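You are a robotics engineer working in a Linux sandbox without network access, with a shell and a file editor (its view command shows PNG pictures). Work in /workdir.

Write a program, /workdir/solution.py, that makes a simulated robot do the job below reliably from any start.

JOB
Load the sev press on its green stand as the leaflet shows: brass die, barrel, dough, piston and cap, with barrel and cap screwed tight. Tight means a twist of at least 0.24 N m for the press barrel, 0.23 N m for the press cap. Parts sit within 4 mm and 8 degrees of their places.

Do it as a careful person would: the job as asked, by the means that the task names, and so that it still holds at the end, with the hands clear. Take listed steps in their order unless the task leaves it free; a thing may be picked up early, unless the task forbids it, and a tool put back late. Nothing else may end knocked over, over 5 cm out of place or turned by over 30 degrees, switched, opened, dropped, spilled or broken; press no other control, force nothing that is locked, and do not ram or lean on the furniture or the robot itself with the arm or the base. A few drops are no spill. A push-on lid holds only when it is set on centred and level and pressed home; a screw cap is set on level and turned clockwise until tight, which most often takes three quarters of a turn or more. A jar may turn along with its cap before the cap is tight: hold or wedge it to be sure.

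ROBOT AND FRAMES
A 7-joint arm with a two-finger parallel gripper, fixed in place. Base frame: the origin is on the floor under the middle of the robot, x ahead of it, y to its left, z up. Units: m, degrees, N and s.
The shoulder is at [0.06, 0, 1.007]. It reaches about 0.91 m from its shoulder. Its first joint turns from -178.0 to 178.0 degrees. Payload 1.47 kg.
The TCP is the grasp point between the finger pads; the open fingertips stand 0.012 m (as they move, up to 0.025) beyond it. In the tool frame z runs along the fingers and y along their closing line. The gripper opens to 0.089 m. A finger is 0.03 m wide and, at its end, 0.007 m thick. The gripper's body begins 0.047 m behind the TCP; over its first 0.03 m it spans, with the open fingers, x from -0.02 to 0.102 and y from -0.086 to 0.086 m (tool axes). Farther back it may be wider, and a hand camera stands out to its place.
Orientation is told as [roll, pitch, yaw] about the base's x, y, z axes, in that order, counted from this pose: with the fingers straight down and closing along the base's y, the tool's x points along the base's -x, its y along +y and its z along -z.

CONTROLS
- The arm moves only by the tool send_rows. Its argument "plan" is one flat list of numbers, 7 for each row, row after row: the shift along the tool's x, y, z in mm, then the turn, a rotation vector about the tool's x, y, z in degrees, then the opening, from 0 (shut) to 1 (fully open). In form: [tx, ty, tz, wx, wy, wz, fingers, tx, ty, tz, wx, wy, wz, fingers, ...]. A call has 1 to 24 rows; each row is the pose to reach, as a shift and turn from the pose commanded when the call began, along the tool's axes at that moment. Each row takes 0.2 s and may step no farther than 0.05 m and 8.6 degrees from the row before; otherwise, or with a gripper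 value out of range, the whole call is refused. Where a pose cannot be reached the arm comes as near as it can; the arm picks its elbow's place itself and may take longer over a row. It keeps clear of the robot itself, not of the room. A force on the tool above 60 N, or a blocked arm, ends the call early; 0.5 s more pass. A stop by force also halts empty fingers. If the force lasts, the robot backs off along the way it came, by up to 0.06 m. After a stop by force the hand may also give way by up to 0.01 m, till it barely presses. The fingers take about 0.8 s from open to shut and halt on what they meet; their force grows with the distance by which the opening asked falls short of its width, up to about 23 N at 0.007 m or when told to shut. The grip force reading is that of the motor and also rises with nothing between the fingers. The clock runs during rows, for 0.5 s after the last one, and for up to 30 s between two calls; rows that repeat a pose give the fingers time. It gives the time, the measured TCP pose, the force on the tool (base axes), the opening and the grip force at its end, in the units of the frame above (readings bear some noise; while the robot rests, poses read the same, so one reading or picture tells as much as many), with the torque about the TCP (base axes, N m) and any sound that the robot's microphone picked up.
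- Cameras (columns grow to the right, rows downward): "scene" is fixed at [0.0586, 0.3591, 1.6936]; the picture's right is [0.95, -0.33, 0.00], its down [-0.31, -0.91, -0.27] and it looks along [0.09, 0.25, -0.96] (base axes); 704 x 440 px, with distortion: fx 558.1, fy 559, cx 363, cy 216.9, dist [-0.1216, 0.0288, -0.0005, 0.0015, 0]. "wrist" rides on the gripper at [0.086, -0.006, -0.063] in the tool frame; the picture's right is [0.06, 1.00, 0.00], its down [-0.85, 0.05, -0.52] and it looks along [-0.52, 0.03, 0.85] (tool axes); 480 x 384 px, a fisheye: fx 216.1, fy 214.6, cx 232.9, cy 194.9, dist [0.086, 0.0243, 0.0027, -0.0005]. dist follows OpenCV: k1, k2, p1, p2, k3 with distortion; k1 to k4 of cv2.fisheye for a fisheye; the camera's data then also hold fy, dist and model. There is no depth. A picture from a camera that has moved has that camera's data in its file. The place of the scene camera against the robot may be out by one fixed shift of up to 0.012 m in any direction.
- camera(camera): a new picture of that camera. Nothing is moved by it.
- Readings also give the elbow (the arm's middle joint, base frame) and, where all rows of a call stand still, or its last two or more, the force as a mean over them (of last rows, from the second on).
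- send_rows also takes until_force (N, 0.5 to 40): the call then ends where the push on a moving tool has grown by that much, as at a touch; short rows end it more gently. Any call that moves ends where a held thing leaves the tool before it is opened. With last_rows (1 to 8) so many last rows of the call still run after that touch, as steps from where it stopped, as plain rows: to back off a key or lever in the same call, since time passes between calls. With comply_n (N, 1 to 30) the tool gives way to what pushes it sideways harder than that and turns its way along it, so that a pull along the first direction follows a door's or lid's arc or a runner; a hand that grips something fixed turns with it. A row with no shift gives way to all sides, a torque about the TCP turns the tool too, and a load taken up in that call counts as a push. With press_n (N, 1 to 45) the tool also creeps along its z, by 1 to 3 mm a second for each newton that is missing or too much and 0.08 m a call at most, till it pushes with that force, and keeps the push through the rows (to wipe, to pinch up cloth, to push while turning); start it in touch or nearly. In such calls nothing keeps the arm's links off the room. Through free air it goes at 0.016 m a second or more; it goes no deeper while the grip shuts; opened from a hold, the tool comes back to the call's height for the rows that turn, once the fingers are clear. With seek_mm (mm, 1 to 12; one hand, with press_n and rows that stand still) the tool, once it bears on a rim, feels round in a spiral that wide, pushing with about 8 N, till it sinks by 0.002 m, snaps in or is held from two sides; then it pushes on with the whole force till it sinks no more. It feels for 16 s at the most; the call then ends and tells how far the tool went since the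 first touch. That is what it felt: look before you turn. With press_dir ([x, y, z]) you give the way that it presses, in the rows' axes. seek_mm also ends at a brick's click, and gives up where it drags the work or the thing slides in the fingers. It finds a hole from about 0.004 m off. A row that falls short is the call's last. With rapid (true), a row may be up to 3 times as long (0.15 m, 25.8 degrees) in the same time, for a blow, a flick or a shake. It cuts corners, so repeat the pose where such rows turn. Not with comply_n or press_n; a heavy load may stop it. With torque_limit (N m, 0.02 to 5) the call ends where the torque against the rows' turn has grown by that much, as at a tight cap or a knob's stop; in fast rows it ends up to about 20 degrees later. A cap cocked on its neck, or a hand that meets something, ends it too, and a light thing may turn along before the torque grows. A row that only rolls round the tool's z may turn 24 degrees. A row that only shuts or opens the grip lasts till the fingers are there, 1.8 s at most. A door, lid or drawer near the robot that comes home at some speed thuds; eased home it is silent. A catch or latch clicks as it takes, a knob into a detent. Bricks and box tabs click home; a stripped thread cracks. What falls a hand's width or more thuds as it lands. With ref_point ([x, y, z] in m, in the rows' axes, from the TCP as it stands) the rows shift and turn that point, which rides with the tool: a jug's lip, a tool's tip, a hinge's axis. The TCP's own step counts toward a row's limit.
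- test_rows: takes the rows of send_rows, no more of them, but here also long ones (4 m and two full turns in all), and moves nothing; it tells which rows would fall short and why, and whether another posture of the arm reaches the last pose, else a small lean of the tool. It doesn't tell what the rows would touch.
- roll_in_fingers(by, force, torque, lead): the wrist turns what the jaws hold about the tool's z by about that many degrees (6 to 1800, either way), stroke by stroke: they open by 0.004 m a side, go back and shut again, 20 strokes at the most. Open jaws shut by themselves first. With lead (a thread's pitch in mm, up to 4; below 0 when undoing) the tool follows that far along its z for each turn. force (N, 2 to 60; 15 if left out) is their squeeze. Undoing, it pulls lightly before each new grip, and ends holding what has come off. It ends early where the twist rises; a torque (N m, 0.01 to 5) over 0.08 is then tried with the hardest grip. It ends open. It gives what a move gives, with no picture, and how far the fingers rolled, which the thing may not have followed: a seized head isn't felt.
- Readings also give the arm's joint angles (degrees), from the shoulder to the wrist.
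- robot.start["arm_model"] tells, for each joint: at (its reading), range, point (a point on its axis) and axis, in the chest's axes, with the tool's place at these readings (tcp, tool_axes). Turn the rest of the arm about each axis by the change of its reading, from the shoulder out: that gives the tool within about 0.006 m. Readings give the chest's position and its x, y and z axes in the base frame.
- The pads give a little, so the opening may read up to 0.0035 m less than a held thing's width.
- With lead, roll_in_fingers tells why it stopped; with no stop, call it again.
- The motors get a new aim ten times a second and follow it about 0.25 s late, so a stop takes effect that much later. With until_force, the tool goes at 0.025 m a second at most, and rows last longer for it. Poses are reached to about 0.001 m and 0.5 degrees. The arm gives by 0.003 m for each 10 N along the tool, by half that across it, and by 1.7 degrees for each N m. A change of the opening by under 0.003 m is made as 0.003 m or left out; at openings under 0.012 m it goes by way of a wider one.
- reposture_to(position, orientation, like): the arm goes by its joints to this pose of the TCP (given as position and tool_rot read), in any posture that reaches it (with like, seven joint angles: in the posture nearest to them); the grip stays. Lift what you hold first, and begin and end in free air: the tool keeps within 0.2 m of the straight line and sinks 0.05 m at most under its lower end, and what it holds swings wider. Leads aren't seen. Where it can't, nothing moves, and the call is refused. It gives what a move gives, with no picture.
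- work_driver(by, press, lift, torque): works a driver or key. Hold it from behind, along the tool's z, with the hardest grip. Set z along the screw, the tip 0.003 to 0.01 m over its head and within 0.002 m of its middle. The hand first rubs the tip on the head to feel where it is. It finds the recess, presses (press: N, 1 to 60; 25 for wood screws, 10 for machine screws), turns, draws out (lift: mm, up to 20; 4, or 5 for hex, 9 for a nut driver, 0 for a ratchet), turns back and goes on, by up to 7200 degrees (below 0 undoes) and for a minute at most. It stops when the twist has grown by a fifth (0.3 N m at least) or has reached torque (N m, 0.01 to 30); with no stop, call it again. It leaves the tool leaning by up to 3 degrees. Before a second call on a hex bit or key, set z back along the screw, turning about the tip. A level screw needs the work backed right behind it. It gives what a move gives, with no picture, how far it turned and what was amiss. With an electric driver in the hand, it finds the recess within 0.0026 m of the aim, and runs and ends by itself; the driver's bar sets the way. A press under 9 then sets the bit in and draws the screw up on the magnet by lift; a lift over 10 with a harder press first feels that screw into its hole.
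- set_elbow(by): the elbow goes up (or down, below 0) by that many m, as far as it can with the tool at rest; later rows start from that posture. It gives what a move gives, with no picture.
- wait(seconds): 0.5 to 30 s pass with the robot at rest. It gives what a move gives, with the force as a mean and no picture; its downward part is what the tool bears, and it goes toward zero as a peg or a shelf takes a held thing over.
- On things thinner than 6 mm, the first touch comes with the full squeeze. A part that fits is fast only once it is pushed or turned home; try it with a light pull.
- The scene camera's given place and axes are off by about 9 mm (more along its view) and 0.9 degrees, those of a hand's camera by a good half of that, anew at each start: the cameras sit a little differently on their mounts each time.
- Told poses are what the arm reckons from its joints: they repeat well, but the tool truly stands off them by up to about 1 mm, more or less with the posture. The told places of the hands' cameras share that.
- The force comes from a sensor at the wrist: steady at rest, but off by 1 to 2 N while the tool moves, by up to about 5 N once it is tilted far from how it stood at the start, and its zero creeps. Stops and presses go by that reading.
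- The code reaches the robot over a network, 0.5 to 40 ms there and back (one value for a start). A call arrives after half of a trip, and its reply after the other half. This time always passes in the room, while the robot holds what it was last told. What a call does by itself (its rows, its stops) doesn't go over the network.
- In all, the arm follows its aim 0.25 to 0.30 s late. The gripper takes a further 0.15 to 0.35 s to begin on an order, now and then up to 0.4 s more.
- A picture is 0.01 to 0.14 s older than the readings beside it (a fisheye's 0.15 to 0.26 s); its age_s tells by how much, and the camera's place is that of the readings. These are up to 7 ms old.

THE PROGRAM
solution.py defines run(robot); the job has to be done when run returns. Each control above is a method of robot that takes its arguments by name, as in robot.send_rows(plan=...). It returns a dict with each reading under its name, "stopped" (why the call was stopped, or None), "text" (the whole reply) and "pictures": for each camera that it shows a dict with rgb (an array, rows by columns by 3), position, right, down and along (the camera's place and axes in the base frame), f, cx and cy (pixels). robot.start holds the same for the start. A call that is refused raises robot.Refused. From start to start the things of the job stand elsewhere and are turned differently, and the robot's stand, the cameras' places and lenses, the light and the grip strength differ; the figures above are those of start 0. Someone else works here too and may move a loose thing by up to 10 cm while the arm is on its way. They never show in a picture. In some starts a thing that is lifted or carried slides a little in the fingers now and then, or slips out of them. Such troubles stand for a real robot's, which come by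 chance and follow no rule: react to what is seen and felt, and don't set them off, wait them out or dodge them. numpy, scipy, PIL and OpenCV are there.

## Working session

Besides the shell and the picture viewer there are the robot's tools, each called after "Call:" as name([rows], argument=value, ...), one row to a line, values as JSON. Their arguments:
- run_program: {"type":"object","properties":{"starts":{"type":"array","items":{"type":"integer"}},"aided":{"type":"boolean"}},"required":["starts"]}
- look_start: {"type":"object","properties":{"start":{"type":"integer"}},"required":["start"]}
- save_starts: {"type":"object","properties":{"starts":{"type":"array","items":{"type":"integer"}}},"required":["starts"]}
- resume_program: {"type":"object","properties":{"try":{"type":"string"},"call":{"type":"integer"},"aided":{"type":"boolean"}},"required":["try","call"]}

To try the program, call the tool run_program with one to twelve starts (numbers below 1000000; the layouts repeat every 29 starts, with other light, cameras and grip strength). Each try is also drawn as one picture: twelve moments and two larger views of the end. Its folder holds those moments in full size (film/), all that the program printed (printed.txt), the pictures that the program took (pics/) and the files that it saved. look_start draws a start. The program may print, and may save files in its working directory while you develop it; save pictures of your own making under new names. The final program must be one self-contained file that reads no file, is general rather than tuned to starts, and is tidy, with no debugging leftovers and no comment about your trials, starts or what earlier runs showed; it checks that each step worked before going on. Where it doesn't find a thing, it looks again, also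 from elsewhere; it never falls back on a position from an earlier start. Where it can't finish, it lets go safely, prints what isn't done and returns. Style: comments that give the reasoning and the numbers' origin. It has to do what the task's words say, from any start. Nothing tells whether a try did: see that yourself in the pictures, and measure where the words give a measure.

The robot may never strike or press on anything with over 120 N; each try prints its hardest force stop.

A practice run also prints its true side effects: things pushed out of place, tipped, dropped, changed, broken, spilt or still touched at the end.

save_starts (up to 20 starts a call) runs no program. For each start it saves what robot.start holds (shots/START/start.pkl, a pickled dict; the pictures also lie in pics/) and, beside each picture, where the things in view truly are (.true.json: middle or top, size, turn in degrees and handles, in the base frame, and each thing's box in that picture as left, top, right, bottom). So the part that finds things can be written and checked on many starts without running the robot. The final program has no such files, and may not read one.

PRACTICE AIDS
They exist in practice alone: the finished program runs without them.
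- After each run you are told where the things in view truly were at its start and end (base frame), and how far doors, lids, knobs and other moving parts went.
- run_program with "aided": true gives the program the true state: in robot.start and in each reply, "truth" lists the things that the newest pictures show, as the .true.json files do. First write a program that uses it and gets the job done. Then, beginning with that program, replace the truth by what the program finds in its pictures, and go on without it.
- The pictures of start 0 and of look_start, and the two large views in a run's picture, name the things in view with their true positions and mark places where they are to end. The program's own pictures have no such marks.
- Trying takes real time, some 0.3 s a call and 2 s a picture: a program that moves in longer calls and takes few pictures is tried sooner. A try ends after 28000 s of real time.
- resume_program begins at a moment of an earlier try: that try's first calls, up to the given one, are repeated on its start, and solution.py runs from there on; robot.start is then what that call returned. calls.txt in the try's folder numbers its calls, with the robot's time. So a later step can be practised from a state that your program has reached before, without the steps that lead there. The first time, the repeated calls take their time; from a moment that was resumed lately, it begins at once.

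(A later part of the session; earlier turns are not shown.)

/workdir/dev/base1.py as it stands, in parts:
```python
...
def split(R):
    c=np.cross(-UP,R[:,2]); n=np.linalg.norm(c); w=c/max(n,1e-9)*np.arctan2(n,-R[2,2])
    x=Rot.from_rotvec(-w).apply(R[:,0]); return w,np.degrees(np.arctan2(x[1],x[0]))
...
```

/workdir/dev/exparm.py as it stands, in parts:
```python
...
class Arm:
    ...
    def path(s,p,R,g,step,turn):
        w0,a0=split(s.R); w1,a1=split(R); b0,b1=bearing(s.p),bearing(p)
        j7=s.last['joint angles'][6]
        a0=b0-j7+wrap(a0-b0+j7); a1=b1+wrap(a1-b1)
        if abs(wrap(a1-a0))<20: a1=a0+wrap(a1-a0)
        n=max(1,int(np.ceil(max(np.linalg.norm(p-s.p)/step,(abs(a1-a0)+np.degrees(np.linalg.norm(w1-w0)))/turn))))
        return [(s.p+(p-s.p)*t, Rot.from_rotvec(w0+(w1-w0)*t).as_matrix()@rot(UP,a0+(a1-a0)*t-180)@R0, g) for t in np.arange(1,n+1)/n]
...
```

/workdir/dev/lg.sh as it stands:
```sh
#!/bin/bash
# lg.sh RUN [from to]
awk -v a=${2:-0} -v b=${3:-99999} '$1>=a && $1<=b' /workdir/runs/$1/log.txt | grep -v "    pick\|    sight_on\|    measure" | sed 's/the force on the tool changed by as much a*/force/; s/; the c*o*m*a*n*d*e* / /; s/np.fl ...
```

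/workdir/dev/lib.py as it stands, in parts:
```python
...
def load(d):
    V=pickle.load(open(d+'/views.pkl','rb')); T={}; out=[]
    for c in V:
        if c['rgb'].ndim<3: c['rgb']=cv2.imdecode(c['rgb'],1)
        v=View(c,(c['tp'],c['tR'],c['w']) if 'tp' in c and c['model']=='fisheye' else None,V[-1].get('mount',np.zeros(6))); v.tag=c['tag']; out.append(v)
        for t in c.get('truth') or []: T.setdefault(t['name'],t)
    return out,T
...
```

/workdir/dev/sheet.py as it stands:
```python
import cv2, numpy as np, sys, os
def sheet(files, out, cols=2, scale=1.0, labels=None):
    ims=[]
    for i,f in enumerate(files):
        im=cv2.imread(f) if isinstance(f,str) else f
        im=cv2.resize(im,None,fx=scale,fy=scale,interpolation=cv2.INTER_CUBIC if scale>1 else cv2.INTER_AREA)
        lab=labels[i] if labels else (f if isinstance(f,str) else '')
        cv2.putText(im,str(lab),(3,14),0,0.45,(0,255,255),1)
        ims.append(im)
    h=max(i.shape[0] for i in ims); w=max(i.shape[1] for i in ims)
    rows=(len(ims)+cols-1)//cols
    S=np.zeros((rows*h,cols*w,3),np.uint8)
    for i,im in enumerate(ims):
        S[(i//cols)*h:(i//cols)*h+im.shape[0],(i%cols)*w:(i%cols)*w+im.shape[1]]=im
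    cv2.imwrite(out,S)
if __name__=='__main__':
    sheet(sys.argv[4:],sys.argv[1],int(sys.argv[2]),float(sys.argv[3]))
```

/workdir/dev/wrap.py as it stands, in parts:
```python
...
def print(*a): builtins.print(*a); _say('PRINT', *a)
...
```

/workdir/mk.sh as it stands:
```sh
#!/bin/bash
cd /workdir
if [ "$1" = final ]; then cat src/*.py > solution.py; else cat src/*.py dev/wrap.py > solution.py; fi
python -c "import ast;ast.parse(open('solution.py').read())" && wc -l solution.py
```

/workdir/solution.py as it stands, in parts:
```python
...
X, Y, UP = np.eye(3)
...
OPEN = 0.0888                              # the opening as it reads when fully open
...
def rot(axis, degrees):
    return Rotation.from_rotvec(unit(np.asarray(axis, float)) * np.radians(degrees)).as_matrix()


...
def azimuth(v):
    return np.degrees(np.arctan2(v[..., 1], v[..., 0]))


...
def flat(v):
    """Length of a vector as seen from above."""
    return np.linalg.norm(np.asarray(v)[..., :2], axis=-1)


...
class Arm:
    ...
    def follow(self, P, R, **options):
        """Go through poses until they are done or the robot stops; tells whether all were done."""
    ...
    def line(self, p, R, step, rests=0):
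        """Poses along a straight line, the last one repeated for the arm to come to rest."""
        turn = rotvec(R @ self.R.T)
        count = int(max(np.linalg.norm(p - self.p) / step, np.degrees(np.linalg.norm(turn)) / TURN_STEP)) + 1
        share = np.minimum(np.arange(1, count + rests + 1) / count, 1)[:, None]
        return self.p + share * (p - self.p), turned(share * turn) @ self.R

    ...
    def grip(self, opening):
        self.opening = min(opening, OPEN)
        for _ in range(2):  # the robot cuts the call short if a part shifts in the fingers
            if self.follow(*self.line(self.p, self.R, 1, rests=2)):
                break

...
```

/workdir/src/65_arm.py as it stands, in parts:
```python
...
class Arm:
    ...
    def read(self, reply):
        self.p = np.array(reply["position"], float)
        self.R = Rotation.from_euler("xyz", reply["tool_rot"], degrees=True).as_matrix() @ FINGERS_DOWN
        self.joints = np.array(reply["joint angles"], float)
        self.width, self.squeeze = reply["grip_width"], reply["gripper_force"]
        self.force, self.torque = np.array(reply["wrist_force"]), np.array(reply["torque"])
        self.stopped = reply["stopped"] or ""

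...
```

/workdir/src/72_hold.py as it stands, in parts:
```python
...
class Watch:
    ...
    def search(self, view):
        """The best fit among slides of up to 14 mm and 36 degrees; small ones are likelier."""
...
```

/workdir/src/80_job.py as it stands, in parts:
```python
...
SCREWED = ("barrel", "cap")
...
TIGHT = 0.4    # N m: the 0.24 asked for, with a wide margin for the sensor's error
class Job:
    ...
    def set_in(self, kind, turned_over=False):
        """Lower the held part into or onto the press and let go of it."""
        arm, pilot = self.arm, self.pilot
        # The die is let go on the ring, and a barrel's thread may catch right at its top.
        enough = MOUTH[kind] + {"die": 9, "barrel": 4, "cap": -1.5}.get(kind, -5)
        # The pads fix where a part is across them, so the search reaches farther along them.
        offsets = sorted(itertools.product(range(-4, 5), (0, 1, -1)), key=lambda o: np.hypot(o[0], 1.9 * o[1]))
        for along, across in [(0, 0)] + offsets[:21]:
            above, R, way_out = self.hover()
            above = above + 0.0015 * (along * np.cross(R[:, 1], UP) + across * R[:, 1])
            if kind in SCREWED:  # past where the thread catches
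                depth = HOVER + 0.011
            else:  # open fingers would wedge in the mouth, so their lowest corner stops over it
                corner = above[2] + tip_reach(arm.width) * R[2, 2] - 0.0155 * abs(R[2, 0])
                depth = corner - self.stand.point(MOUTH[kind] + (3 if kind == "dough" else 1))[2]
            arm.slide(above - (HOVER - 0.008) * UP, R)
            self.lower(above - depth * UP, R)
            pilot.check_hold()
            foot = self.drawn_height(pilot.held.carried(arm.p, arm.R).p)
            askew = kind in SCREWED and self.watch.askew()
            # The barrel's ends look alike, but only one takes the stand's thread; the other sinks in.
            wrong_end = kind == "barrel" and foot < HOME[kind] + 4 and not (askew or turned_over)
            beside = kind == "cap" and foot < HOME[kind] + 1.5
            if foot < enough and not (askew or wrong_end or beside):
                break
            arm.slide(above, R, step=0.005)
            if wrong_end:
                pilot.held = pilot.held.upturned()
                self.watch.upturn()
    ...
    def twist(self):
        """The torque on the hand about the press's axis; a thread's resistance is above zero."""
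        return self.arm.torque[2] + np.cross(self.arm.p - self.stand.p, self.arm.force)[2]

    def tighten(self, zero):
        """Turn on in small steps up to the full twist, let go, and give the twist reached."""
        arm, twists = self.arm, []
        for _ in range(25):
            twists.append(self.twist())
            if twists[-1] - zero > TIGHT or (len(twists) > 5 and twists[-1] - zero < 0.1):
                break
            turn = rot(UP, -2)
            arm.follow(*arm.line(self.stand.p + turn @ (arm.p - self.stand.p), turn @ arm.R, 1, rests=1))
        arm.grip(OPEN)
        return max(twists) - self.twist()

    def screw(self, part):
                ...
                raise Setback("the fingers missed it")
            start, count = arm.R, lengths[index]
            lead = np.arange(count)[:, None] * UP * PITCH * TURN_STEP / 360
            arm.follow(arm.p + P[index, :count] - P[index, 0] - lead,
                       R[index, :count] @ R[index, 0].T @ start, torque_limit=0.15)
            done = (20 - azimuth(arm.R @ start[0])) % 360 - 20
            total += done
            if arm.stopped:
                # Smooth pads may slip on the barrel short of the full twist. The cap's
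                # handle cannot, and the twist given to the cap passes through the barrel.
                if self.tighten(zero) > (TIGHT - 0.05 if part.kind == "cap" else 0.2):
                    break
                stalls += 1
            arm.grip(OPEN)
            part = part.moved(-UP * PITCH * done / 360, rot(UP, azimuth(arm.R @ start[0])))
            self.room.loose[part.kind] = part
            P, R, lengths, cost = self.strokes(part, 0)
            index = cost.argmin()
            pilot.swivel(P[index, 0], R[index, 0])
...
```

```bash
cd /workdir && python dev/sum.py 030; grep -B6 -A2 "fingers missed" runs/030_start4[047]/log.txt | cut -c1-200 | sed 's/runs.030_//; s/log.txt//'
```

```text
030_start12 p81.3 . in84 p73.9 | S2.3 . a0.7/0.2 [no clear way@105] PUT S5.8 . a1.1/0.9 in81 see80.9 p180.1 T0.43 709° p174.0 | sq3.1 [it slipped out@221] pNone sq3.6 . in130 p139.5 | thud [it slipped out@314] pNone S1.8 . in160 p170.4 | S2.5 . a0.4/0.9 in169 see167.6 T0.64 685° see163.0 | cpu53
030_start18 p81.2 . in84 p73.7 | [it has been@84] . a0.7/0.7 . ASKEW5.1/3.6 S4.2 . a0.7/0.5 in81 in76 see79.7 p180.8 T0.58 874° p173.9 | sq2.1 [it slipped out@241] pNone sq2.0 . in127 p139.6 | . in159 p170.8 | . a1.1/0.2 in170 see168.6 T0.45 824° see162.0 | cpu57
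030_start33 p82.1 . in84 p73.8 | . a1.3/0.9 . a1.2/0.1 in82 in75 see80.1 p181.1 T0.54 862° p173.8 | sq3.1 [it slipped out@195] pNone sq2.0 S2.9 . in126 p139.5 | . in158 p170.5 | . a0.6/0.8 in169 see169.6 T0.56 838° see162.1 | cpu41
030_start40 p81.1 thud [it slipped out@57] pNone [the fingers missed@102] . in83 p73.6 | . a0.6/0.5 in82 see81.2 p180.8 T0.8 718° p174.8 | sq4.2 . in127 p140.4 | . in159 p171.3 | . a0.6/0.3 in170 see169.9 T0.46 694° see164.6 | cpu56
030_start41 p82.4 . in83 p73.6 | S5.2 . a0.7/0.3 [no clear way@102] PUT . a1.7/0.8 in80 see79.5 p179.2 T0.53 709° p173.3 | sq3.1 . in130 p138.7 | . in162 p169.7 | . a1.0/0.5 in167 see168.5 T0.62 683° see163.2 | cpu34
030_start42 p81.5 . in87 p73.8 | . a1.2/0.5 in81 see81.0 p180.4 T0.68 803° p173.8 | sq3.0 S1.6 . in129 p139.8 | . in160 p170.7 | S1.6 . a0.6/0.8 . a0.6/0.6 . a1.4/0.3 in170 see170.0 T0.5 780° see163.3 | cpu43
030_start44 p82.9 . in86 p73.8 | S1.9 . a2.5/0.6 in84 see81.8 p181.6 T0.7 873° p174.4 | sq4.0 [it slipped out@192] pNone sq4.3 S2.2 . in126 p139.1 | [the fingers missed@286] . in160 p170.5 | . a0.5/0.8 in171 see170.5 T0.45 846° see163.7 | cpu53
030_start46 p81.6 . in84 p73.8 | . a1.0/0.4 in81 see81.1 p180.3 T0.54 766° p173.8 | sq3.7 S4.5 . in122 p139.5 | . in158 p170.5 | S6.0 . a0.6/0.6 in169 see168.4 T0.5 742° see162.0 | cpu35
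030_start47 p81.9 . in84 p73.7 | . a0.8/0.4 . ASKEW5.1/0.5 S1.5 . ASKEW5.2/0.4 . a0.8/2.7 in84 in74 see81.8 p180.9 T0.23 848° p173.8 | sq2.2 . in127 p139.3 | [the fingers missed@272] . in159 p170.2 | . a0.5/0.9 in170 see169.9 T0.59 822° see162.5 | cpu50
030_start48 p83.2 . in84 p73.7 | . a1.6/1.5 in81 see81.2 p180.0 T0.38 714° p174.2 | sq3.6 . in131 p139.9 | . in160 p169.8 | S3.6 . a1.1/1.7 . a0.8/0.5 . a0.7/0.7 in169 see169.4 T0.44 705° see162.6 | cpu38
start40/- 57   90 PRINT die: it slipped out of the fingers
start40/- 66  108 probe (None, 67.5) 
start40/- 81  119 take_stock steel die [0.171 0.594 0.758] 3; dough [0.457 0.396 0.772] 1; piston [0.496 0.472 0.754] 3; barrel [0.56  0.509 0.764] 88; cap [0.303 0.399 0.756] 106; die
start40/- 88  138 locate die [0.339 0.6   0.742] tilt 0 err [-0.1 -0.3 -0.1] true tilt 0 sup 0.91 v20 (10s)
start40/- 88  138 choose_grip cost 0.89 slant 0 lean 0 cam 0.00 open 0.067 
start40/- 94  155   stop row 19: the force on the tool changed by as much   [0.3396, 0.6002, 0.7629] F [0.2, 0.4, 0.9] Tz 0.01 w 0.0668 0.1  
start40/:102  169 PRINT die: the fingers missed it
start40/-124  188 take_stock steel die [0.171 0.593 0.758] 3; dough [0.457 0.396 0.773] 0; piston [0.495 0.472 0.755] 3; barrel [0.559 0.509 0.764] 89; cap [0.303 0.399 0.757] 106; die
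start40/-130  203 locate die [0.3   0.591 0.741] tilt 0 err [-0.1 -0.5 -0.5] true tilt 0 sup 0.96 v30 (9s)
--
start44/-266  456   stop row 11: the force on the tool changed by as much   [0.6815, 0.106, 0.911] F [-1.5, 0.4, 2.8] Tz 0.02 w 0.0 22.4  
start44/-267  457   stop row 5: the force on the tool changed by as much a  [0.6816, 0.1061, 0.9105] F [-0.3, 0.4, 0.6] Tz 0.0 w 0.0 22.6  
start44/-269  463 probe (139.1, 133.5) 
start44/-269  463 PRINT dough: done
start44/-276  472 locate piston [ 0.648 -0.083  0.762] tilt 0 err [0.4 0.4 0.5] true tilt 0 sup 0.87 v40 
start44/-276  472 choose_grip cost 0.19 slant 0 lean 0 cam 0.00 open 0.028 
start44/:286  492 PRINT piston: the fingers missed it
start44/-308  515 take_stock steel die [0.64  0.259 0.767] 2; cap [0.78  0.136 0.764] 107; piston [ 0.733 -0.067  0.761] 4 spots 48 (7s)
start44/-314  532 locate piston [ 0.734 -0.068  0.761] tilt 0 err [-0.3  0.4 -0.9] true tilt 0 sup 0.87 v50 (8s)
--
start47/-249  425   stop row 13: the force on the tool changed by as much   [0.5771, 0.2552, 0.9096] F [-0.3, -0.5, 0.6] Tz 0.0 w 0.0 16.2  
start47/-250  427   stop row 4: the force on the tool changed by as much a  [0.5772, 0.2552, 0.9095] F [-0.3, -0.1, 0.3] Tz 0.0 w 0.0 18.3  
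start47/-252  432 probe (139.3, 133.5) 
start47/-252  432 PRINT dough: done
start47/-259  439 locate piston [0.675 0.292 0.755] tilt 0 err [-0.3  0.2  1. ] true tilt 0 sup 0.88 v36 
start47/-259  439 choose_grip cost 0.17 slant 0 lean 0 cam 0.00 open 0.029 
start47/:272  464 PRINT piston: the fingers missed it
start47/-296  490 take_stock steel die [0.392 0.311 0.759] 1; cap [0.615 0.498 0.754] 107; piston [0.689 0.24  0.754] 3 spots 54 (7s)
start47/-302  505 locate piston [0.69  0.241 0.755] tilt 0 err [ 0.6 -0.2  0.8] true tilt 0 sup 0.84 v46 (8s)
```

```bash
cd /workdir && W=220 dev/lg.sh 030_start47 90 215 | grep -v "stop row" ; cat dev/held.py | head -30
```

```text
 93 149 pick w 0.0548 21.5 v18 0.75 0.75 
 97 156 slide same barrel [0.577 0.255 0.901] tilt 0 err [-0. -0.1 -0.2]/180 w 0.0548 21.6 v19 0.76 
101 164 askew False d 0.8 a 0.4 v20 0.76 
106 173 slide same barrel [0.577 0.254 0.902] tilt 0 err [ 0.1 -0.1 0.9]/0 w 0.0548 21.5 v21 0.76 
110 179 askew True d 5.1 a 0.5 v22 0.29 0.57 
115 184 slide SLID 1.5 barrel [0.576 0.255 0.9 ] tilt 0 err [-0.3 0.4 0.6]/0 w 0.0548 22.0 v23 0.74 
118 185 slide same barrel [0.578 0.254 0.902] tilt 0 err [-0.5 0.4 0.7]/1 w 0.0548 22.1 v24 0.79 
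122 190 askew True d 5.2 a 0.4 v25 0.33 0.57 
126 195 slide same barrel [0.577 0.255 0.902] tilt 0 err [-0.2 0.7 0.6]/0 w 0.0548 21.4 v26 0.78 
132 202 askew False d 0.8 a 2.7 v27 0.56 0.59 
134 208 set_in {'foot': 84.096, 'along': -1, 'across': 0}
134 208 set_in {'foot': 74.418, 'along': 0, 'across': 0}
142 221 sight_on_press barrel [0.577 0.255 0.876] tilt 0 err [0.4 0. 0.3]/0 foot 81.8 v29 
151 235 probe (180.9, 170.5) 
191 328 tighten {'twists': [0.02, -0.01, 0.01, 0.22, 0.15, 0.17, -0.01], 'zero': -0.01}
191 328 tighten 0.23 
192 331 screw {'total': 847.899, 'stalls': 0, 'zero': -0.01}
192 331 screw True 
201 346 probe (173.8, 170.5) 
201 346 PRINT barrel: done
208 355 locate dough [0.627 0.36 0.772] tilt 0 err [ 0. 0.4 -0.1]/0 sup 0.82 v31 
208 355 choose_grip cost 0.00 slant 0 lean 0 cam 0.00 open 0.058 
215 370 squeeze_gently ((0.0449), (0.03903994393079037), 0.0404, 2.2) 
from lib import *
ims=[]
for a in sys.argv[1:]:
    d,I=a.split(':'); d='runs/'+d; V,T=load(d); raw=pickle.load(open(d+'/views.pkl','rb'))
    for i in map(int,I.split(',')):
        c=raw[i]; p=Part(*c['held']).carried(c['tp'],c['tR'])
        ims.append(draw(V[i],[p],centre=p.point(LENGTH[p.kind]*.4),half=135,zoom=1.5))
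sheet(ims,'pics/a.png',min(4,len(ims)),1.0)
```

```bash
cd /workdir && cat > dev/t46.py <<'E'
from lib import *
import re
for d in sorted(glob.glob('runs/02[4-9]*')+glob.glob('runs/03*')):
    L=open(d+'/log.txt').read().split('\n'); k=[i for i,l in enumerate(L) if 'barrel: done' in l]
    if not k: continue
    tw=[re.search(r"\[(.*?)\]",l).group(1) for l in L[:k[0]] if "'twists'" in l]; n=int(L[k[0]].split()[0])
    sq=[l.split()[5] for l in L[:k[0]] if ' pick w' in l][-1]
    raw=pickle.load(open(d+'/views.pkl','rb'))
    y=[t['yaw'] for c in raw if c['n']>n-12 for t in c['truth'] or [] if t['name']=='press barrel']
    print(d[5:],sq,'|'.join(tw).replace(', ',' ').replace('0.','.'),[k for k,_ in itertools.groupby(y)])
E
python dev/t46.py; W=220 dev/lg.sh 030_start47 178 192
```

```text
024_start18 27.6 -.052 .02 .16 .39 .19 .55 [-66.0, -73.0]
024_start19 25.2 -.06 .54 [-176.0, 178.0]
024_start20 24.3 -.2 .56 [-76.0, -83.0]
024_start21 27.9 -.313 .307 .48 [-55.0, -61.0]
024_start22 26.7 -.041 -.034 -.01 .069 .11 .331 .512 [130.0, 123.0]
024_start23 19.7 .041 .31 .35 .2 .231 .21 .14 .07 [-67.0, -72.0]
024_start5 28.1 -.04 .0 .01 .45 [50.0, 43.0]
025_start24 27.4 -.22 .59 [-122.0]
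025_start25 27.8 .01 .08 .5 [-32.0, -37.0]
025_start26 23.9 .01 .53 [-119.0, -79.0, -120.0]
025_start27 26.6 -.288 .681 [-8.0, -9.0]
025_start29 27.8 -.057 .037 .027 .019 .279 .559 [113.0, 107.0]
025_start31 27.8 -.08 .63 [103.0, 98.0]
025_start36 22.4 -.11 .63 [43.0, 40.0]
025_start45 27.3 -.0 .7 [59.0, 54.0]
184 321 stop row 17: the torque grew by the amount asked [0.5772, 0.2547, 0.9212] F [0.4, -0.8, 0.6] Tz 0.02 w 0.0552 22.1 
191 328 tighten {'twists': [0.02, -0.01, 0.01, 0.22, 0.15, 0.17, -0.01], 'zero': -0.01}
191 328 tighten 0.23 
192 331 screw {'total': 847.899, 'stalls': 0, 'zero': -0.01}
192 331 screw True Traceback (most recent call last):
  File "/workdir/dev/t46.py", line 4, in <module>
    L=open(d+'/log.txt').read().split('\n'); k=[i for i,l in enumerate(L) if 'barrel: done' in l]
      ~~~~^^^^^^^^^^^^^^
FileNotFoundError: [Errno 2] No such file or directory: 'runs/026_start28/log.txt'
```

```bash
cd /workdir && sed -i "s/02\[4-9\]\*/029*/" dev/t46.py && python dev/t46.py
```

```text
029_start28 27.8 -.054 -.041 .011 -.04 .24 .381 .629 [-100.0, -106.0, -107.0]
029_start30 27.7 -.75 .18 1.029 [-108.0, -113.0]
029_start32 22.8 -.04 -.03 .02 .19 .57 [6.0, 0.0]
029_start33 27.7 -.41 .52 [-23.0]
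029_start35 22.7 .059 .379 .36 .269 .249 .179 .159 .13 .03 [-28.0]
029_start37 27.5 -.04 -.04 .05 -.03 .209 .439 [166.0, 159.0]
029_start38 22.5 -.24 .56 [-111.0, -117.0]
029_start39 27.7 .03 .0 .08 .27 .449 []
030_start12 27.8 -.05 -.03 .01 .26 .41 [-22.0, -29.0]
030_start18 27.3 -.541 .57 [7.0, 3.0]
030_start33 27.4 .01 .03 .039 .53 [61.0, 54.0]
030_start40 26.7 -.301 .34 .8 [147.0, 143.0]
030_start41 24.3 -.03 -.01 -.03 .14 .54 [-22.0, -29.0]
030_start42 27.4 -.35 .69 [63.0, 57.0]
030_start44 27.3 -.63 .7 [-31.0, -36.0]
030_start46 27.3 -.021 -.05 -.011 .05 .3 .521 [104.0, 99.0]
030_start47 21.5 .02 -.01 .01 .22 .15 .17 -.01 [19.0, 11.0]
030_start48 19.8 .02 -.04 .02 .02 .05 .24 .36 .37 .38 .241 .24 .249 .13 .15 .101 .03 [-6.0, -14.0]
```

```bash
cd /workdir && grep -n "torque grew\|tighten\|screw" runs/030_start46/log.txt runs/029_start30/log.txt | cut -c1-220
```

```text
runs/030_start46/log.txt:31:153  266   stop row 7: the torque grew by the amount asked; the c  [0.5552, 0.2107, 0.9248] F [0.4, 1.1, -0.3] Tz -0.02 w 0.0544 26.3  
runs/030_start46/log.txt:32:159  273     tighten {'twists': [-0.021, -0.05, -0.011, 0.05, 0.3, 0.521], 'zero': -0.01}
runs/030_start46/log.txt:33:159  273 tighten 0.54 
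runs/030_start46/log.txt:34:162  277     screw {'total': 766.3, 'stalls': 0, 'zero': -0.01}
runs/030_start46/log.txt:35:162  277 screw True 
runs/030_start46/log.txt:74:330  589   stop row 4: the torque grew by the amount asked; the c  [0.5553, 0.2102, 1.0255] F [-0.8, 0.7, -0.9] Tz -0.07 w 0.0147 27.9  
runs/030_start46/log.txt:75:343  603     tighten {'twists': [-0.07, -0.02, -0.0, 0.13, 0.21, 0.27, 0.28, 0.3, 0.32, 0.35, 0.34, 0.35, 0.45], 'zero': -0.04}
runs/030_start46/log.txt:76:343  603 tighten 0.5 
runs/030_start46/log.txt:77:344  605     screw {'total': 741.899, 'stalls': 0, 'zero': -0.04}
runs/030_start46/log.txt:78:344  605 screw True 
runs/029_start30/log.txt:30:145  254   stop row 16: the torque grew by the amount asked; the   [0.4328, 0.5357, 0.9214] F [-0.9, 1.3, 0.0] Tz -0.75 w 0.0517 27.3  
runs/029_start30/log.txt:31:148  257     tighten {'twists': [-0.75, 0.18, 1.029], 'zero': -0.0}
runs/029_start30/log.txt:32:148  257 tighten 1.04 
runs/029_start30/log.txt:33:151  262     screw {'total': 653.7, 'stalls': 0, 'zero': -0.0}
runs/029_start30/log.txt:34:151  262 screw True 
runs/029_start30/log.txt:70:310  552   stop row 23: the torque grew by the amount asked; the   [0.4321, 0.5362, 1.017] F [-1.8, 1.1, -0.7] Tz -0.04 w 0.014 28.3  
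runs/029_start30/log.txt:71:324  567     tighten {'twists': [-0.04, 0.03, 0.11, 0.2, 0.26, 0.28, 0.33, 0.35, 0.34, 0.37, 0.39, 0.38, 0.4, 0.62], 'zero': 0.01}
runs/029_start30/log.txt:72:324  567 tighten 0.62 
runs/029_start30/log.txt:73:325  570     screw {'total': 628.898, 'stalls': 0, 'zero': 0.01}
runs/029_start30/log.txt:74:325  570 screw True 
```

```bash
cd /workdir && cat > dev/exp_tight.py <<'E'

def run(robot):
    class A(Arm):
        def __init__(s, r): s.robot = r; s.read(r.start); s.opening = 0; s.wary = False
    a = A(robot); hub = a.p.copy(); R0 = a.R.copy(); f = open('exp.txt', 'w')
    def note(tag):
        o = robot.camera(camera='wrist'); T = {t['name']: t for t in o.get('truth') or []}
        print(tag, 'hand %.1f tz %.2f w %.4f' % (azimuth(a.R @ R0[0]), a.torque[2], a.width), [T[k]['yaw'] if k in T else None for k in ('press barrel', 'press cap')], file=f, flush=True)
    def turn(d):
        t = rot(UP, d); a.follow(*a.line(hub, t @ a.R, 1, rests=1)); note('t')
    note('start')
    for rnd in range(2):
        n = 0
        for i in range(60):
            turn(-2 if a.torque[2] < 0.1 else -1.5)
            n += a.torque[2] > 0.2
            if a.torque[2] > 0.75 or n > 14: break
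        a.grip(OPEN); note('open'); a.read(robot.wait(seconds=10)); note('waited'); a.grip(0); note('shut')
    for i in range(22): turn(2)
E
cat src/*.py dev/exp_tight.py > solution.py
```

```text
(no output)
```

Call:
resume_program(try="030_start46", call=152, aided=true)

```text
start 46: the program ran to its end; ended at 367 s after 161 calls; force stops 0; side effects: sev barrel is still touched; picture: runs/031_start46/film.png
truly, at the start (base frame, m): brass sev die middle [0.515, 0.417, 0.762], turned 19.0 degrees; gram flour dough middle [0.358, 0.415, 0.776], turned 163.0 degrees; press piston middle [0.436, 0.153, 0.757], turned 106.0 degrees; press barrel middle [0.537, 0.12, 0.769], turned -32.0 degrees; press cap middle [0.41, 0.251, 0.761], turned 168.0 degrees; steel gathiya die middle [0.433, 0.381, 0.762], turned 25.0 degrees; die rest middle [0.474, 0.401, 0.751], turned -65.0 degrees; teal mailer right inner wall middle [0.37, 0.699, 0.742], turned to 0.0 degrees (shut 90.0, open 0.0); peanut chikki bar middle [0.492, 0.529, 0.75], turned -89.0 degrees
truly, at the end (base frame, m): gram flour dough middle [0.358, 0.415, 0.776], turned 163.0 degrees; press piston middle [0.436, 0.153, 0.757], turned 106.0 degrees; press barrel middle [0.556, 0.21, 0.873], turned 120.0 degrees; press cap middle [0.41, 0.251, 0.761], turned 168.0 degrees; dough saucer middle [0.461, 0.041, 0.745], turned 154.0 degrees; steel gathiya die middle [0.433, 0.381, 0.762], turned 25.0 degrees; die rest middle [0.474, 0.401, 0.751], turned -65.0 degrees; leaflet middle [0.793, 0.326, 0.874], turned -98.0 degrees; peanut chikki bar middle [0.492, 0.529, 0.75], turned -89.0 degrees
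truly, parts that move: teal mailer right inner wall turns from 90 (shut) to 0 (open) degrees: 0 at the start, 0 to 0 on the way, 0 at the end; teal mailer right lid wing turns from 90 (shut) to 0 (open) degrees: 0 at the start, 0 to 0 on the way, 0 at the end; teal mailer right back ear turns from 90 (shut) to 0 (open) degrees: 0 at the start, 0 to 0 on the way, 0 at the end; teal mailer right wall top turns from 90 (shut) to 0 (open) degrees: 0 at the start, 0 to 0 on the way, 0 at the end; teal mailer right outer wall turns from 90 (shut) to 0 (open) degrees: -0 at the start, -0 to -0 on the way, -0 at the end; teal mailer tuck flap turns from 90 (shut) to 0 (open) degrees: -0 at the start, -0 to -0 on the way, -0 at the end; teal mailer lid turns from 90 (shut) to 0 (open) degrees: -0 at the start, -0 to -0 on the way, -0 at the end
```

Call:
resume_program(try="030_start46", call=329, aided=true)

```text
start 46: the program ran to its end; ended at 658 s after 95 calls; force stops 0; side effects: sev cap is still touched; picture: runs/032_start46/film.png
truly, at the start (base frame, m): brass sev die middle [0.515, 0.417, 0.762], turned 19.0 degrees; gram flour dough middle [0.358, 0.415, 0.776], turned 163.0 degrees; press piston middle [0.436, 0.153, 0.757], turned 106.0 degrees; press barrel middle [0.537, 0.12, 0.769], turned -32.0 degrees; press cap middle [0.41, 0.251, 0.761], turned 168.0 degrees; steel gathiya die middle [0.433, 0.381, 0.762], turned 25.0 degrees; die rest middle [0.474, 0.401, 0.751], turned -65.0 degrees; teal mailer right inner wall middle [0.37, 0.699, 0.742], turned to 0.0 degrees (shut 90.0, open 0.0); peanut chikki bar middle [0.492, 0.529, 0.75], turned -89.0 degrees
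truly, at the end (base frame, m): press barrel middle [0.556, 0.21, 0.873], turned 98.0 degrees; press cap middle [0.556, 0.21, 0.964], turned 163.0 degrees; leaflet middle [0.793, 0.326, 0.874], turned -98.0 degrees; steel gathiya die middle [0.433, 0.381, 0.762], turned 25.0 degrees; dough saucer middle [0.461, 0.041, 0.745], turned 154.0 degrees; die rest middle [0.474, 0.401, 0.751], turned -65.0 degrees; peanut chikki bar middle [0.492, 0.529, 0.75], turned -89.0 degrees
truly, parts that move: teal mailer right inner wall turns from 90 (shut) to 0 (open) degrees: 0 at the start, 0 to 0 on the way, 0 at the end; teal mailer right wall top turns from 90 (shut) to 0 (open) degrees: 0 at the start, 0 to 0 on the way, 0 at the end; teal mailer right back ear turns from 90 (shut) to 0 (open) degrees: 0 at the start, 0 to 0 on the way, 0 at the end; teal mailer right lid wing turns from 90 (shut) to 0 (open) degrees: 0 at the start, 0 to 0 on the way, 0 at the end; teal mailer right outer wall turns from 90 (shut) to 0 (open) degrees: -0 at the start, -0 to -0 on the way, -0 at the end; teal mailer right front ear turns from 90 (shut) to 0 (open) degrees: -0 at the start, -0 to -0 on the way, -0 at the end
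```

```bash
cd /workdir && for d in runs/031* runs/032*; do echo $d; sed 's/hand //; s/tz //; s/ w 0.0/ /; s/^t //; s/\.0\([],]\)/\1/g' $d/exp.txt | paste -sd'|' ; done
```

```text
runs/031_start46
start -0.0 -0.05 550 [132, 168]|-2.3 0.02 550 [130, 168]|-4.0 0.00 550 [128, 168]|-6.3 0.00 550 [126, 168]|-8.1 -0.03 550 [124, 168]|-10.0 0.00 550 [123, 168]|-12.0 -0.04 550 [121, 168]|-13.9 -0.06 550 [119, 168]|-15.9 -0.03 550 [117, 168]|-18.0 -0.06 550 [115, 168]|-20.0 0.01 550 [113, 168]|-22.0 -0.06 550 [111, 168]|-24.1 -0.01 550 [109, 168]|-26.2 0.02 550 [107, 168]|-27.9 0.08 550 [105, 168]|-29.3 0.23 550 [105, 168]|-31.1 0.22 547 [105, 168]|-32.8 0.09 547 [105, 168]|-34.7 0.09 544 [105, 168]|-36.9 0.02 544 [105, 168]|-38.3 0.42 544 [104, 168]|-39.4 0.56 544 [104, 168]|-41.0 0.59 544 [104, 168]|-42.3 0.60 547 [104, 168]|-43.7 0.53 547 [104, 168]|-45.4 0.48 550 [104, 168]|-47.0 0.38 550 [104, 168]|-48.9 0.34 550 [104, 168]|-50.1 0.34 550 [104, 168]|-51.4 0.35 550 [104, 168]|-53.2 0.30 550 [104, 168]|-55.0 0.30 547 [104, 168]|-56.8 0.15 547 [104, 168]|-58.2 0.09 547 [104, 168]|-60.1 0.14 544 [103, 168]|-61.2 0.43 544 [103, 168]|open -62.0 -0.02 890 [103, 168]|waited -62.0 -0.03 890 [103, 168]|shut -61.8 0.03 544 [103, 168]|-62.9 0.57 544 [103, 168]|-63.9 0.68 547 [103, 168]|-65.6 0.69 547 [103, 168]|-67.2 0.48 550 [103, 168]|-69.2 0.48 550 [103, 168]|-70.7 0.36 550 [103, 168]|-72.4 0.41 550 [103, 168]|-74.0 0.29 550 [103, 168]|-75.4 0.34 550 [103, 168]|-77.1 0.23 550 [103, 168]|-78.8 0.25 547 [103, 168]|-80.5 0.13 547 [103, 168]|-82.0 0.12 544 [103, 168]|-83.4 0.21 544 [103, 168]|-84.3 0.57 544 [103, 168]|-85.3 0.63 544 [103, 168]|-87.4 0.49 547 [103, 168]|open -87.1 -0.03 890 [103, 168]|waited -87.1 -0.03 890 [103, 168]|shut -87.0 0.04 547 [103, 168]|-85.7 0.31 544 [103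, 168]|-84.5 0.11 544 [103, 168]|-83.3 -0.35 544 [103, 168]|-81.6 -0.52 547 [103, 168]|-80.4 -0.67 547 [103, 168]|-78.1 -0.58 550 [103, 168]|-75.9 -0.45 550 [103, 168]|-73.8 -0.33 550 [103, 168]|-71.9 -0.39 550 [103, 168]|-69.8 -0.36 550 [103, 168]|-67.8 -0.33 550 [103, 168]|-65.5 -0.14 547 [103, 168]|-63.7 -0.09 544 [103, 168]|-61.6 -0.26 544 [103, 168]|-59.8 -0.41 544 [104, 168]|-57.3 -0.07 544 [107, 168]|-55.4 -0.06 544 [109, 168]|-53.4 -0.07 544 [111, 168]|-51.3 -0.07 544 [114, 168]|-49.5 -0.07 544 [115, 168]|-47.3 -0.05 544 [118, 168]|-45.5 -0.06 544 [120, 168]
runs/032_start46
start -0.0 -0.05 147 [105, 149]|-1.8 0.13 147 [103, 147]|-3.3 0.16 147 [103, 145]|-4.8 0.18 147 [102, 144]|-6.0 0.21 147 [102, 143]|-7.6 0.22 147 [102, 141]|-9.1 0.23 147 [102, 140]|-10.4 0.25 147 [101, 138]|-12.1 0.26 147 [101, 137]|-13.6 0.30 147 [101, 135]|-15.0 0.30 147 [100, 134]|-16.4 0.33 147 [100, 133]|-17.9 0.32 147 [100, 131]|-19.4 0.37 147 [100, 130]|-21.0 0.36 147 [100, 128]|-22.5 0.36 147 [99, 127]|-23.9 0.35 147 [99, 125]|-25.3 0.46 147 [99, 124]|-26.5 0.63 154 [98, 123]|open -26.5 -0.04 890 [98, 123]|waited -26.5 -0.05 890 [98, 123]|shut -26.2 0.12 147 [98, 123]|-27.7 0.76 154 [97, 122]|open -27.8 -0.05 890 [97, 122]|waited -27.8 -0.05 890 [97, 122]|shut -27.2 0.33 147 [97, 122]|-27.0 0.05 147 [97, 122]|-25.8 -0.45 147 [97, 123]|-23.9 -0.46 147 [97, 125]|-21.9 -0.45 147 [97, 127]|-19.9 -0.44 147 [97, 129]|-17.7 -0.42 147 [97, 131]|-15.7 -0.41 147 [97, 133]|-13.5 -0.36 147 [97, 135]|-11.5 -0.34 147 [97, 137]|-9.2 -0.32 147 [98, 139]|-7.1 -0.28 147 [98, 141]|-5.2 -0.24 147 [98, 143]|-3.1 -0.21 147 [98, 145]|-1.3 -0.18 147 [98, 147]|0.9 -0.15 147 [98, 150]|3.0 -0.12 147 [98, 152]|5.2 -0.13 147 [98, 154]|7.0 -0.10 147 [98, 156]|9.1 -0.12 147 [98, 158]|10.9 -0.13 147 [98, 160]|13.1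 -0.12 147 [98, 162]|14.7 -0.12 147 [98, 163]
```

```bash
cd /workdir && grep -oh "'sound[^}]*\|'heard[^}]*" runs/0[23]*/log.txt | sed 's/[0-9.]//g' | sort | uniq -c; cat > dev/exp_tight.py <<'E'

def run(robot):
    class A(Arm):
        def __init__(s, r): s.robot = r; s.read(r.start); s.opening = 0; s.wary = False
    a = A(robot); hub = a.p.copy(); R0 = a.R.copy(); f = open('exp.txt', 'w')
    def note(tag):
        o = robot.camera(camera='wrist'); T = {t['name']: t for t in o.get('truth') or []}
        print(tag, 'hand %.1f tz %.2f F %.0f,%.0f w %.4f' % (azimuth(a.R @ R0[0]), a.torque[2], flat(a.force), a.force[2], a.width), [T[k]['yaw'] if k in T else None for k in ('press barrel', 'press cap' if cap else 'brass sev die')], file=f, flush=True)
    def turn(d):
        t = rot(UP, d); a.follow(*a.line(hub, t @ a.R, 1, rests=1)); note('t')
    cap = a.width < 0.03
    note('start')
    if cap:
        for i in range(10):
            turn(-0.7)
            if i % 3 == 2: a.read(robot.wait(seconds=20)); note('waited')
        for i in range(8): turn(0.7)
        for i in range(20):
            turn(-2)
            if a.torque[2] > 0.6: break
        for i in range(4):
            turn(-1); a.read(robot.wait(seconds=20)); note('waited')
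    else:
        for tq in (0.3, 0.5, 0.8, 0.8):
            o = robot.roll_in_fingers(by=90, force=60, torque=tq, lead=3); a.read(o); print(o['text'][:260].replace('\n', ' '), o['stopped'], file=f); note('rolled')
E
cat src/*.py dev/exp_tight.py > solution.py
```

```text
     11 'heard': 'thud'
```

Call:
resume_program(try="030_start46", call=152, aided=true)

```text
start 46: the program ran to its end; ended at 316 s after 9 calls; force stops 0; side effects: none; picture: runs/033_start46/film.png
truly, at the start (base frame, m): brass sev die middle [0.515, 0.417, 0.762], turned 19.0 degrees; gram flour dough middle [0.358, 0.415, 0.776], turned 163.0 degrees; press piston middle [0.436, 0.153, 0.757], turned 106.0 degrees; press barrel middle [0.537, 0.12, 0.769], turned -32.0 degrees; press cap middle [0.41, 0.251, 0.761], turned 168.0 degrees; steel gathiya die middle [0.433, 0.381, 0.762], turned 25.0 degrees; die rest middle [0.474, 0.401, 0.751], turned -65.0 degrees; teal mailer right inner wall middle [0.37, 0.699, 0.742], turned to 0.0 degrees (shut 90.0, open 0.0); peanut chikki bar middle [0.492, 0.529, 0.75], turned -89.0 degrees
truly, at the end (base frame, m): gram flour dough middle [0.358, 0.415, 0.776], turned 163.0 degrees; press piston middle [0.436, 0.153, 0.757], turned 106.0 degrees; press barrel middle [0.556, 0.21, 0.873], turned 103.0 degrees; press cap middle [0.41, 0.251, 0.761], turned 168.0 degrees; dough saucer middle [0.461, 0.041, 0.745], turned 154.0 degrees; steel gathiya die middle [0.433, 0.381, 0.762], turned 25.0 degrees; die rest middle [0.474, 0.401, 0.751], turned -65.0 degrees; leaflet middle [0.793, 0.326, 0.874], turned -98.0 degrees; peanut chikki bar middle [0.492, 0.529, 0.75], turned -89.0 degrees
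truly, parts that move: teal mailer right inner wall turns from 90 (shut) to 0 (open) degrees: 0 at the start, 0 to 0 on the way, 0 at the end
```

Call:
resume_program(try="030_start46", call=329, aided=true)

```text
start 46: the program ran to its end; ended at 766 s after 87 calls; force stops 0; side effects: sev cap is still touched; picture: runs/034_start46/film.png
truly, at the start (base frame, m): brass sev die middle [0.515, 0.417, 0.762], turned 19.0 degrees; gram flour dough middle [0.358, 0.415, 0.776], turned 163.0 degrees; press piston middle [0.436, 0.153, 0.757], turned 106.0 degrees; press barrel middle [0.537, 0.12, 0.769], turned -32.0 degrees; press cap middle [0.41, 0.251, 0.761], turned 168.0 degrees; steel gathiya die middle [0.433, 0.381, 0.762], turned 25.0 degrees; die rest middle [0.474, 0.401, 0.751], turned -65.0 degrees; teal mailer right inner wall middle [0.37, 0.699, 0.742], turned to 0.0 degrees (shut 90.0, open 0.0); peanut chikki bar middle [0.492, 0.529, 0.75], turned -89.0 degrees
truly, at the end (base frame, m): press barrel middle [0.556, 0.21, 0.873], turned 92.0 degrees; press cap middle [0.556, 0.21, 0.964], turned 117.0 degrees; leaflet middle [0.793, 0.326, 0.874], turned -98.0 degrees; steel gathiya die middle [0.433, 0.381, 0.762], turned 25.0 degrees; dough saucer middle [0.461, 0.041, 0.745], turned 154.0 degrees; die rest middle [0.474, 0.401, 0.751], turned -65.0 degrees; peanut chikki bar middle [0.492, 0.529, 0.75], turned -89.0 degrees
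truly, parts that move: teal mailer right inner wall turns from 90 (shut) to 0 (open) degrees: 0 at the start, 0 to 0 on the way, 0 at the end
```

```bash
cd /workdir && for d in runs/033* runs/034*; do echo $d; sed 's/hand //; s/tz //; s/ w 0.0/ /; s/^t //; s/\.0\([],]\)/\1/g' $d/exp.txt | paste -sd'|' ; done
```

```text
runs/033_start46
start -0.0 -0.05 F 1,1 550 [132, None]|t: 279.4 position: [0.5548, 0.2108, 0.9249] tool_rot: [0.3, -0.4, -43.1] wrist_force: [-0.4, 0.6, -0.8] mean force: [-0.37, 0.44, -0.67] torque: [-0.09, -0.07, -0.02] grip_width: 0.0701 gripper_force: 0.0 joint angles: [32.4, 14.9, -10.2, 105.6, 2.8, 59.3, -11 the twist at the wrist rose to the torque asked for|rolled -16.3 -0.02 F 1,-1 701 [104, None]|t: 297.2 position: [0.5565, 0.2108, 0.9248] tool_rot: [0.2, 0.2, -133.7] wrist_force: [-0.4, 0.3, -0.7] mean force: [-0.36, 0.51, -0.54] torque: [-0.05, -0.06, -0.02] grip_width: 0.0688 gripper_force: 0.1 joint angles: [23.6, 15.1, -0.6, 105, 0.1, 59.6, -23. None|rolled -106.9 -0.02 F 0,-1 688 [103, None]|t: 306.2 position: [0.5561, 0.2099, 0.9246] tool_rot: [-0.3, 0.3, 136.8] wrist_force: [-0.4, 0.6, -0.7] mean force: [-0.53, 0.5, -0.46] torque: [-0.09, -0.07, -0.02] grip_width: 0.0688 gripper_force: 0.0 joint angles: [25.6, 14.9, -2.9, 105.3, 0.7, 59.4, 65.7] None|rolled 163.6 -0.02 F 1,-1 688 [103, None]|t: 315.8 position: [0.5555, 0.2101, 0.9238] tool_rot: [0, -0.1, 46.5] wrist_force: [-0.4, 0.2, -0.8] mean force: [-0.78, 0.02, -0.6] torque: [-0.02, -0.05, -0.03] grip_width: 0.0688 gripper_force: 0.1 joint angles: [34, 15.4, -12.2, 105.2, 3.8, 59.7, 153.8 None|rolled 73.3 -0.03 F 0,-1 688 [103, None]
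runs/034_start46
start -0.0 -0.05 F 1,-1 147 [105, 149]|-0.6 0.08 F 1,-1 147 [104, 148]|-1.3 0.12 F 1,-1 147 [103, 147]|-2.0 0.13 F 1,-1 147 [103, 147]|waited -2.2 0.01 F 1,-1 147 [103, 147]|-2.5 0.15 F 1,-1 147 [103, 146]|-3.1 0.16 F 1,-1 147 [103, 146]|-3.9 0.19 F 1,-1 147 [102, 145]|waited -4.2 0.02 F 1,-1 147 [102, 145]|-4.7 0.18 F 1,-1 147 [102, 144]|-5.4 0.18 F 1,-1 147 [102, 143]|-6.0 0.17 F 1,-1 147 [102, 143]|waited -6.3 0.03 F 1,-1 147 [102, 143]|-6.8 0.22 F 1,-1 147 [102, 142]|-6.7 -0.23 F 1,-1 147 [102, 142]|-6.0 -0.27 F 1,-1 147 [102, 143]|-5.4 -0.22 F 2,-1 147 [103, 143]|-4.6 -0.19 F 2,-1 147 [104, 144]|-3.8 -0.13 F 2,-1 147 [104, 145]|-2.9 -0.10 F 2,-1 147 [105, 146]|-2.5 -0.09 F 2,-1 147 [106, 146]|-1.8 -0.10 F 2,-1 147 [107, 147]|-3.4 0.02 F 3,-1 147 [105, 145]|-5.1 0.13 F 3,-1 147 [103, 144]|-7.0 0.20 F 3,-1 147 [102, 142]|-8.9 0.25 F 1,-2 147 [102, 140]|-11.1 0.28 F 1,-2 147 [101, 138]|-12.8 0.28 F 1,-2 147 [101, 136]|-15.1 0.29 F 3,-5 147 [100, 134]|-16.8 0.34 F 2,-6 147 [100, 132]|-18.9 0.39 F 2,-6 147 [100, 130]|-20.8 0.35 F 3,-6 147 [100, 128]|-22.9 0.36 F 2,-5 147 [99, 126]|-24.7 0.36 F 3,-7 147 [99, 124]|-26.5 0.60 F 3,-7 154 [98, 123]|-28.1 0.75 F 3,-7 154 [97, 122]|-29.1 0.85 F 1,-7 157 [96, 122]|waited -29.7 0.50 F 1,-8 154 [95, 120]|-30.0 0.75 F 2,-9 154 [94, 120]|waited -30.6 0.41 F 2,-9 154 [94, 119]|-31.1 0.77 F 2,-10 154 [93, 119]|waited -31.6 0.50 F 3,-10 154 [93, 118]|-32.3 0.75 F 1,-10 157 [93, 118]|waited -32.6 0.56 F 1,-10 154 [92, 117]
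```

```bash
cd /workdir && python - <<'E'
import sys; sys.path.insert(0,'dev'); from sub import *
sub('80','''        for _ in range(25):
            twists.append(self.twist())
            if twists[-1] - zero > TIGHT or (len(twists) > 5 and twists[-1] - zero < 0.1):''','''        for _ in range(19):
            twists.append(self.twist())
            if twists[-1] - zero > TIGHT or (len(twists) > 7 and max(twists) - zero < 0.1):''')
sub('80','''                # Smooth pads may slip on the barrel short of the full twist. The cap's
                # handle cannot, and the twist given to the cap passes through the barrel.
                if self.tighten(zero) > (TIGHT - 0.05 if part.kind == "cap" else 0.2):''','''                # Smooth pads may keep slipping on the barrel short of the full twist. On the cap's
                # handle they cannot, and the twist given to the cap passes through the barrel.
                if self.tighten(zero) > (0.2 if part.kind == "barrel" and stalls > 1 else TIGHT - 0.05):''')
sub('80','''            askew = kind in SCREWED and self.watch.askew()
''','''            # So close to the press the fit can err, so it is not heeded twice running.
            askew = kind in SCREWED and not askew and self.watch.askew()
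''')
sub('80','''        for along, across in [(0, 0)] + offsets[:21]:''','''        askew = False
        for along, across in [(0, 0)] + offsets[:21]:''')
E
for k in die dough piston; do echo $k; for d in runs/02[3-9]* runs/030*; do [ -f $d/log.txt ] && grep " slide .* $k " $d/log.txt | tail -1 | grep -o "true tilt [0-9]*" | awk -v d=$d '$3>8{print d,$3}'; done; done; python - <<'E'
import json,glob,collections
C=collections.defaultdict(collections.Counter)
for f in glob.glob('/workdir/shots/*/**/*.true.json',recursive=True):
    d=json.load(open(f)); d=d if isinstance(d,list) else d.get('things',[])
    for t in d:
        if 'tilt' in t: C[t['name']][t['tilt']]+=1
for k in C: print(k,dict(C[k]))
E
```

```text
die
dough
piston
brass sev die {0: 72}
gram flour dough {0: 68, 11: 4}
press piston {0: 72}
press barrel {90: 72}
press cap {105: 4, 106: 56, 102: 8, 93: 4}
steel gathiya die {0: 38}
die rest {0: 34}
peanut chikki bar {0: 16}
dough saucer {0: 50, 180: 4}
leaflet {0: 4}
```

```bash
cd /workdir && for d in runs/01* runs/02* runs/030*; do [ -f $d/log.txt ] && for k in die dough piston; do grep -q "$k: it slipped" $d/log.txt && echo $d $k $(grep -E " (locate|slide .*) $k " $d/log.txt | grep -o "true tilt [0-9]*" | awk '{print $3}'); done; done
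```

```text
runs/018_start0 dough 0
runs/022_start6 dough 11
runs/022_start8 piston 0 0
runs/023_start12 piston 0 0 0
runs/023_start14 die
runs/023_start15 dough 11
runs/023_start15 piston 0 0
runs/024_start23 dough 0 1 0
runs/025_start29 die 0 0 1
runs/029_start32 piston 0 0 0
runs/029_start35 die 0 0 2 2
runs/030_start12 dough 0 0 0
runs/030_start12 piston 0 0 0 0
runs/030_start18 dough 0 0 0
runs/030_start33 dough 0 0 0 1
runs/030_start40 die 0 0 0 0
runs/030_start44 dough 11 11 3 0
```

```bash
cd /workdir && ./mk.sh
```

```text
1810 solution.py
```

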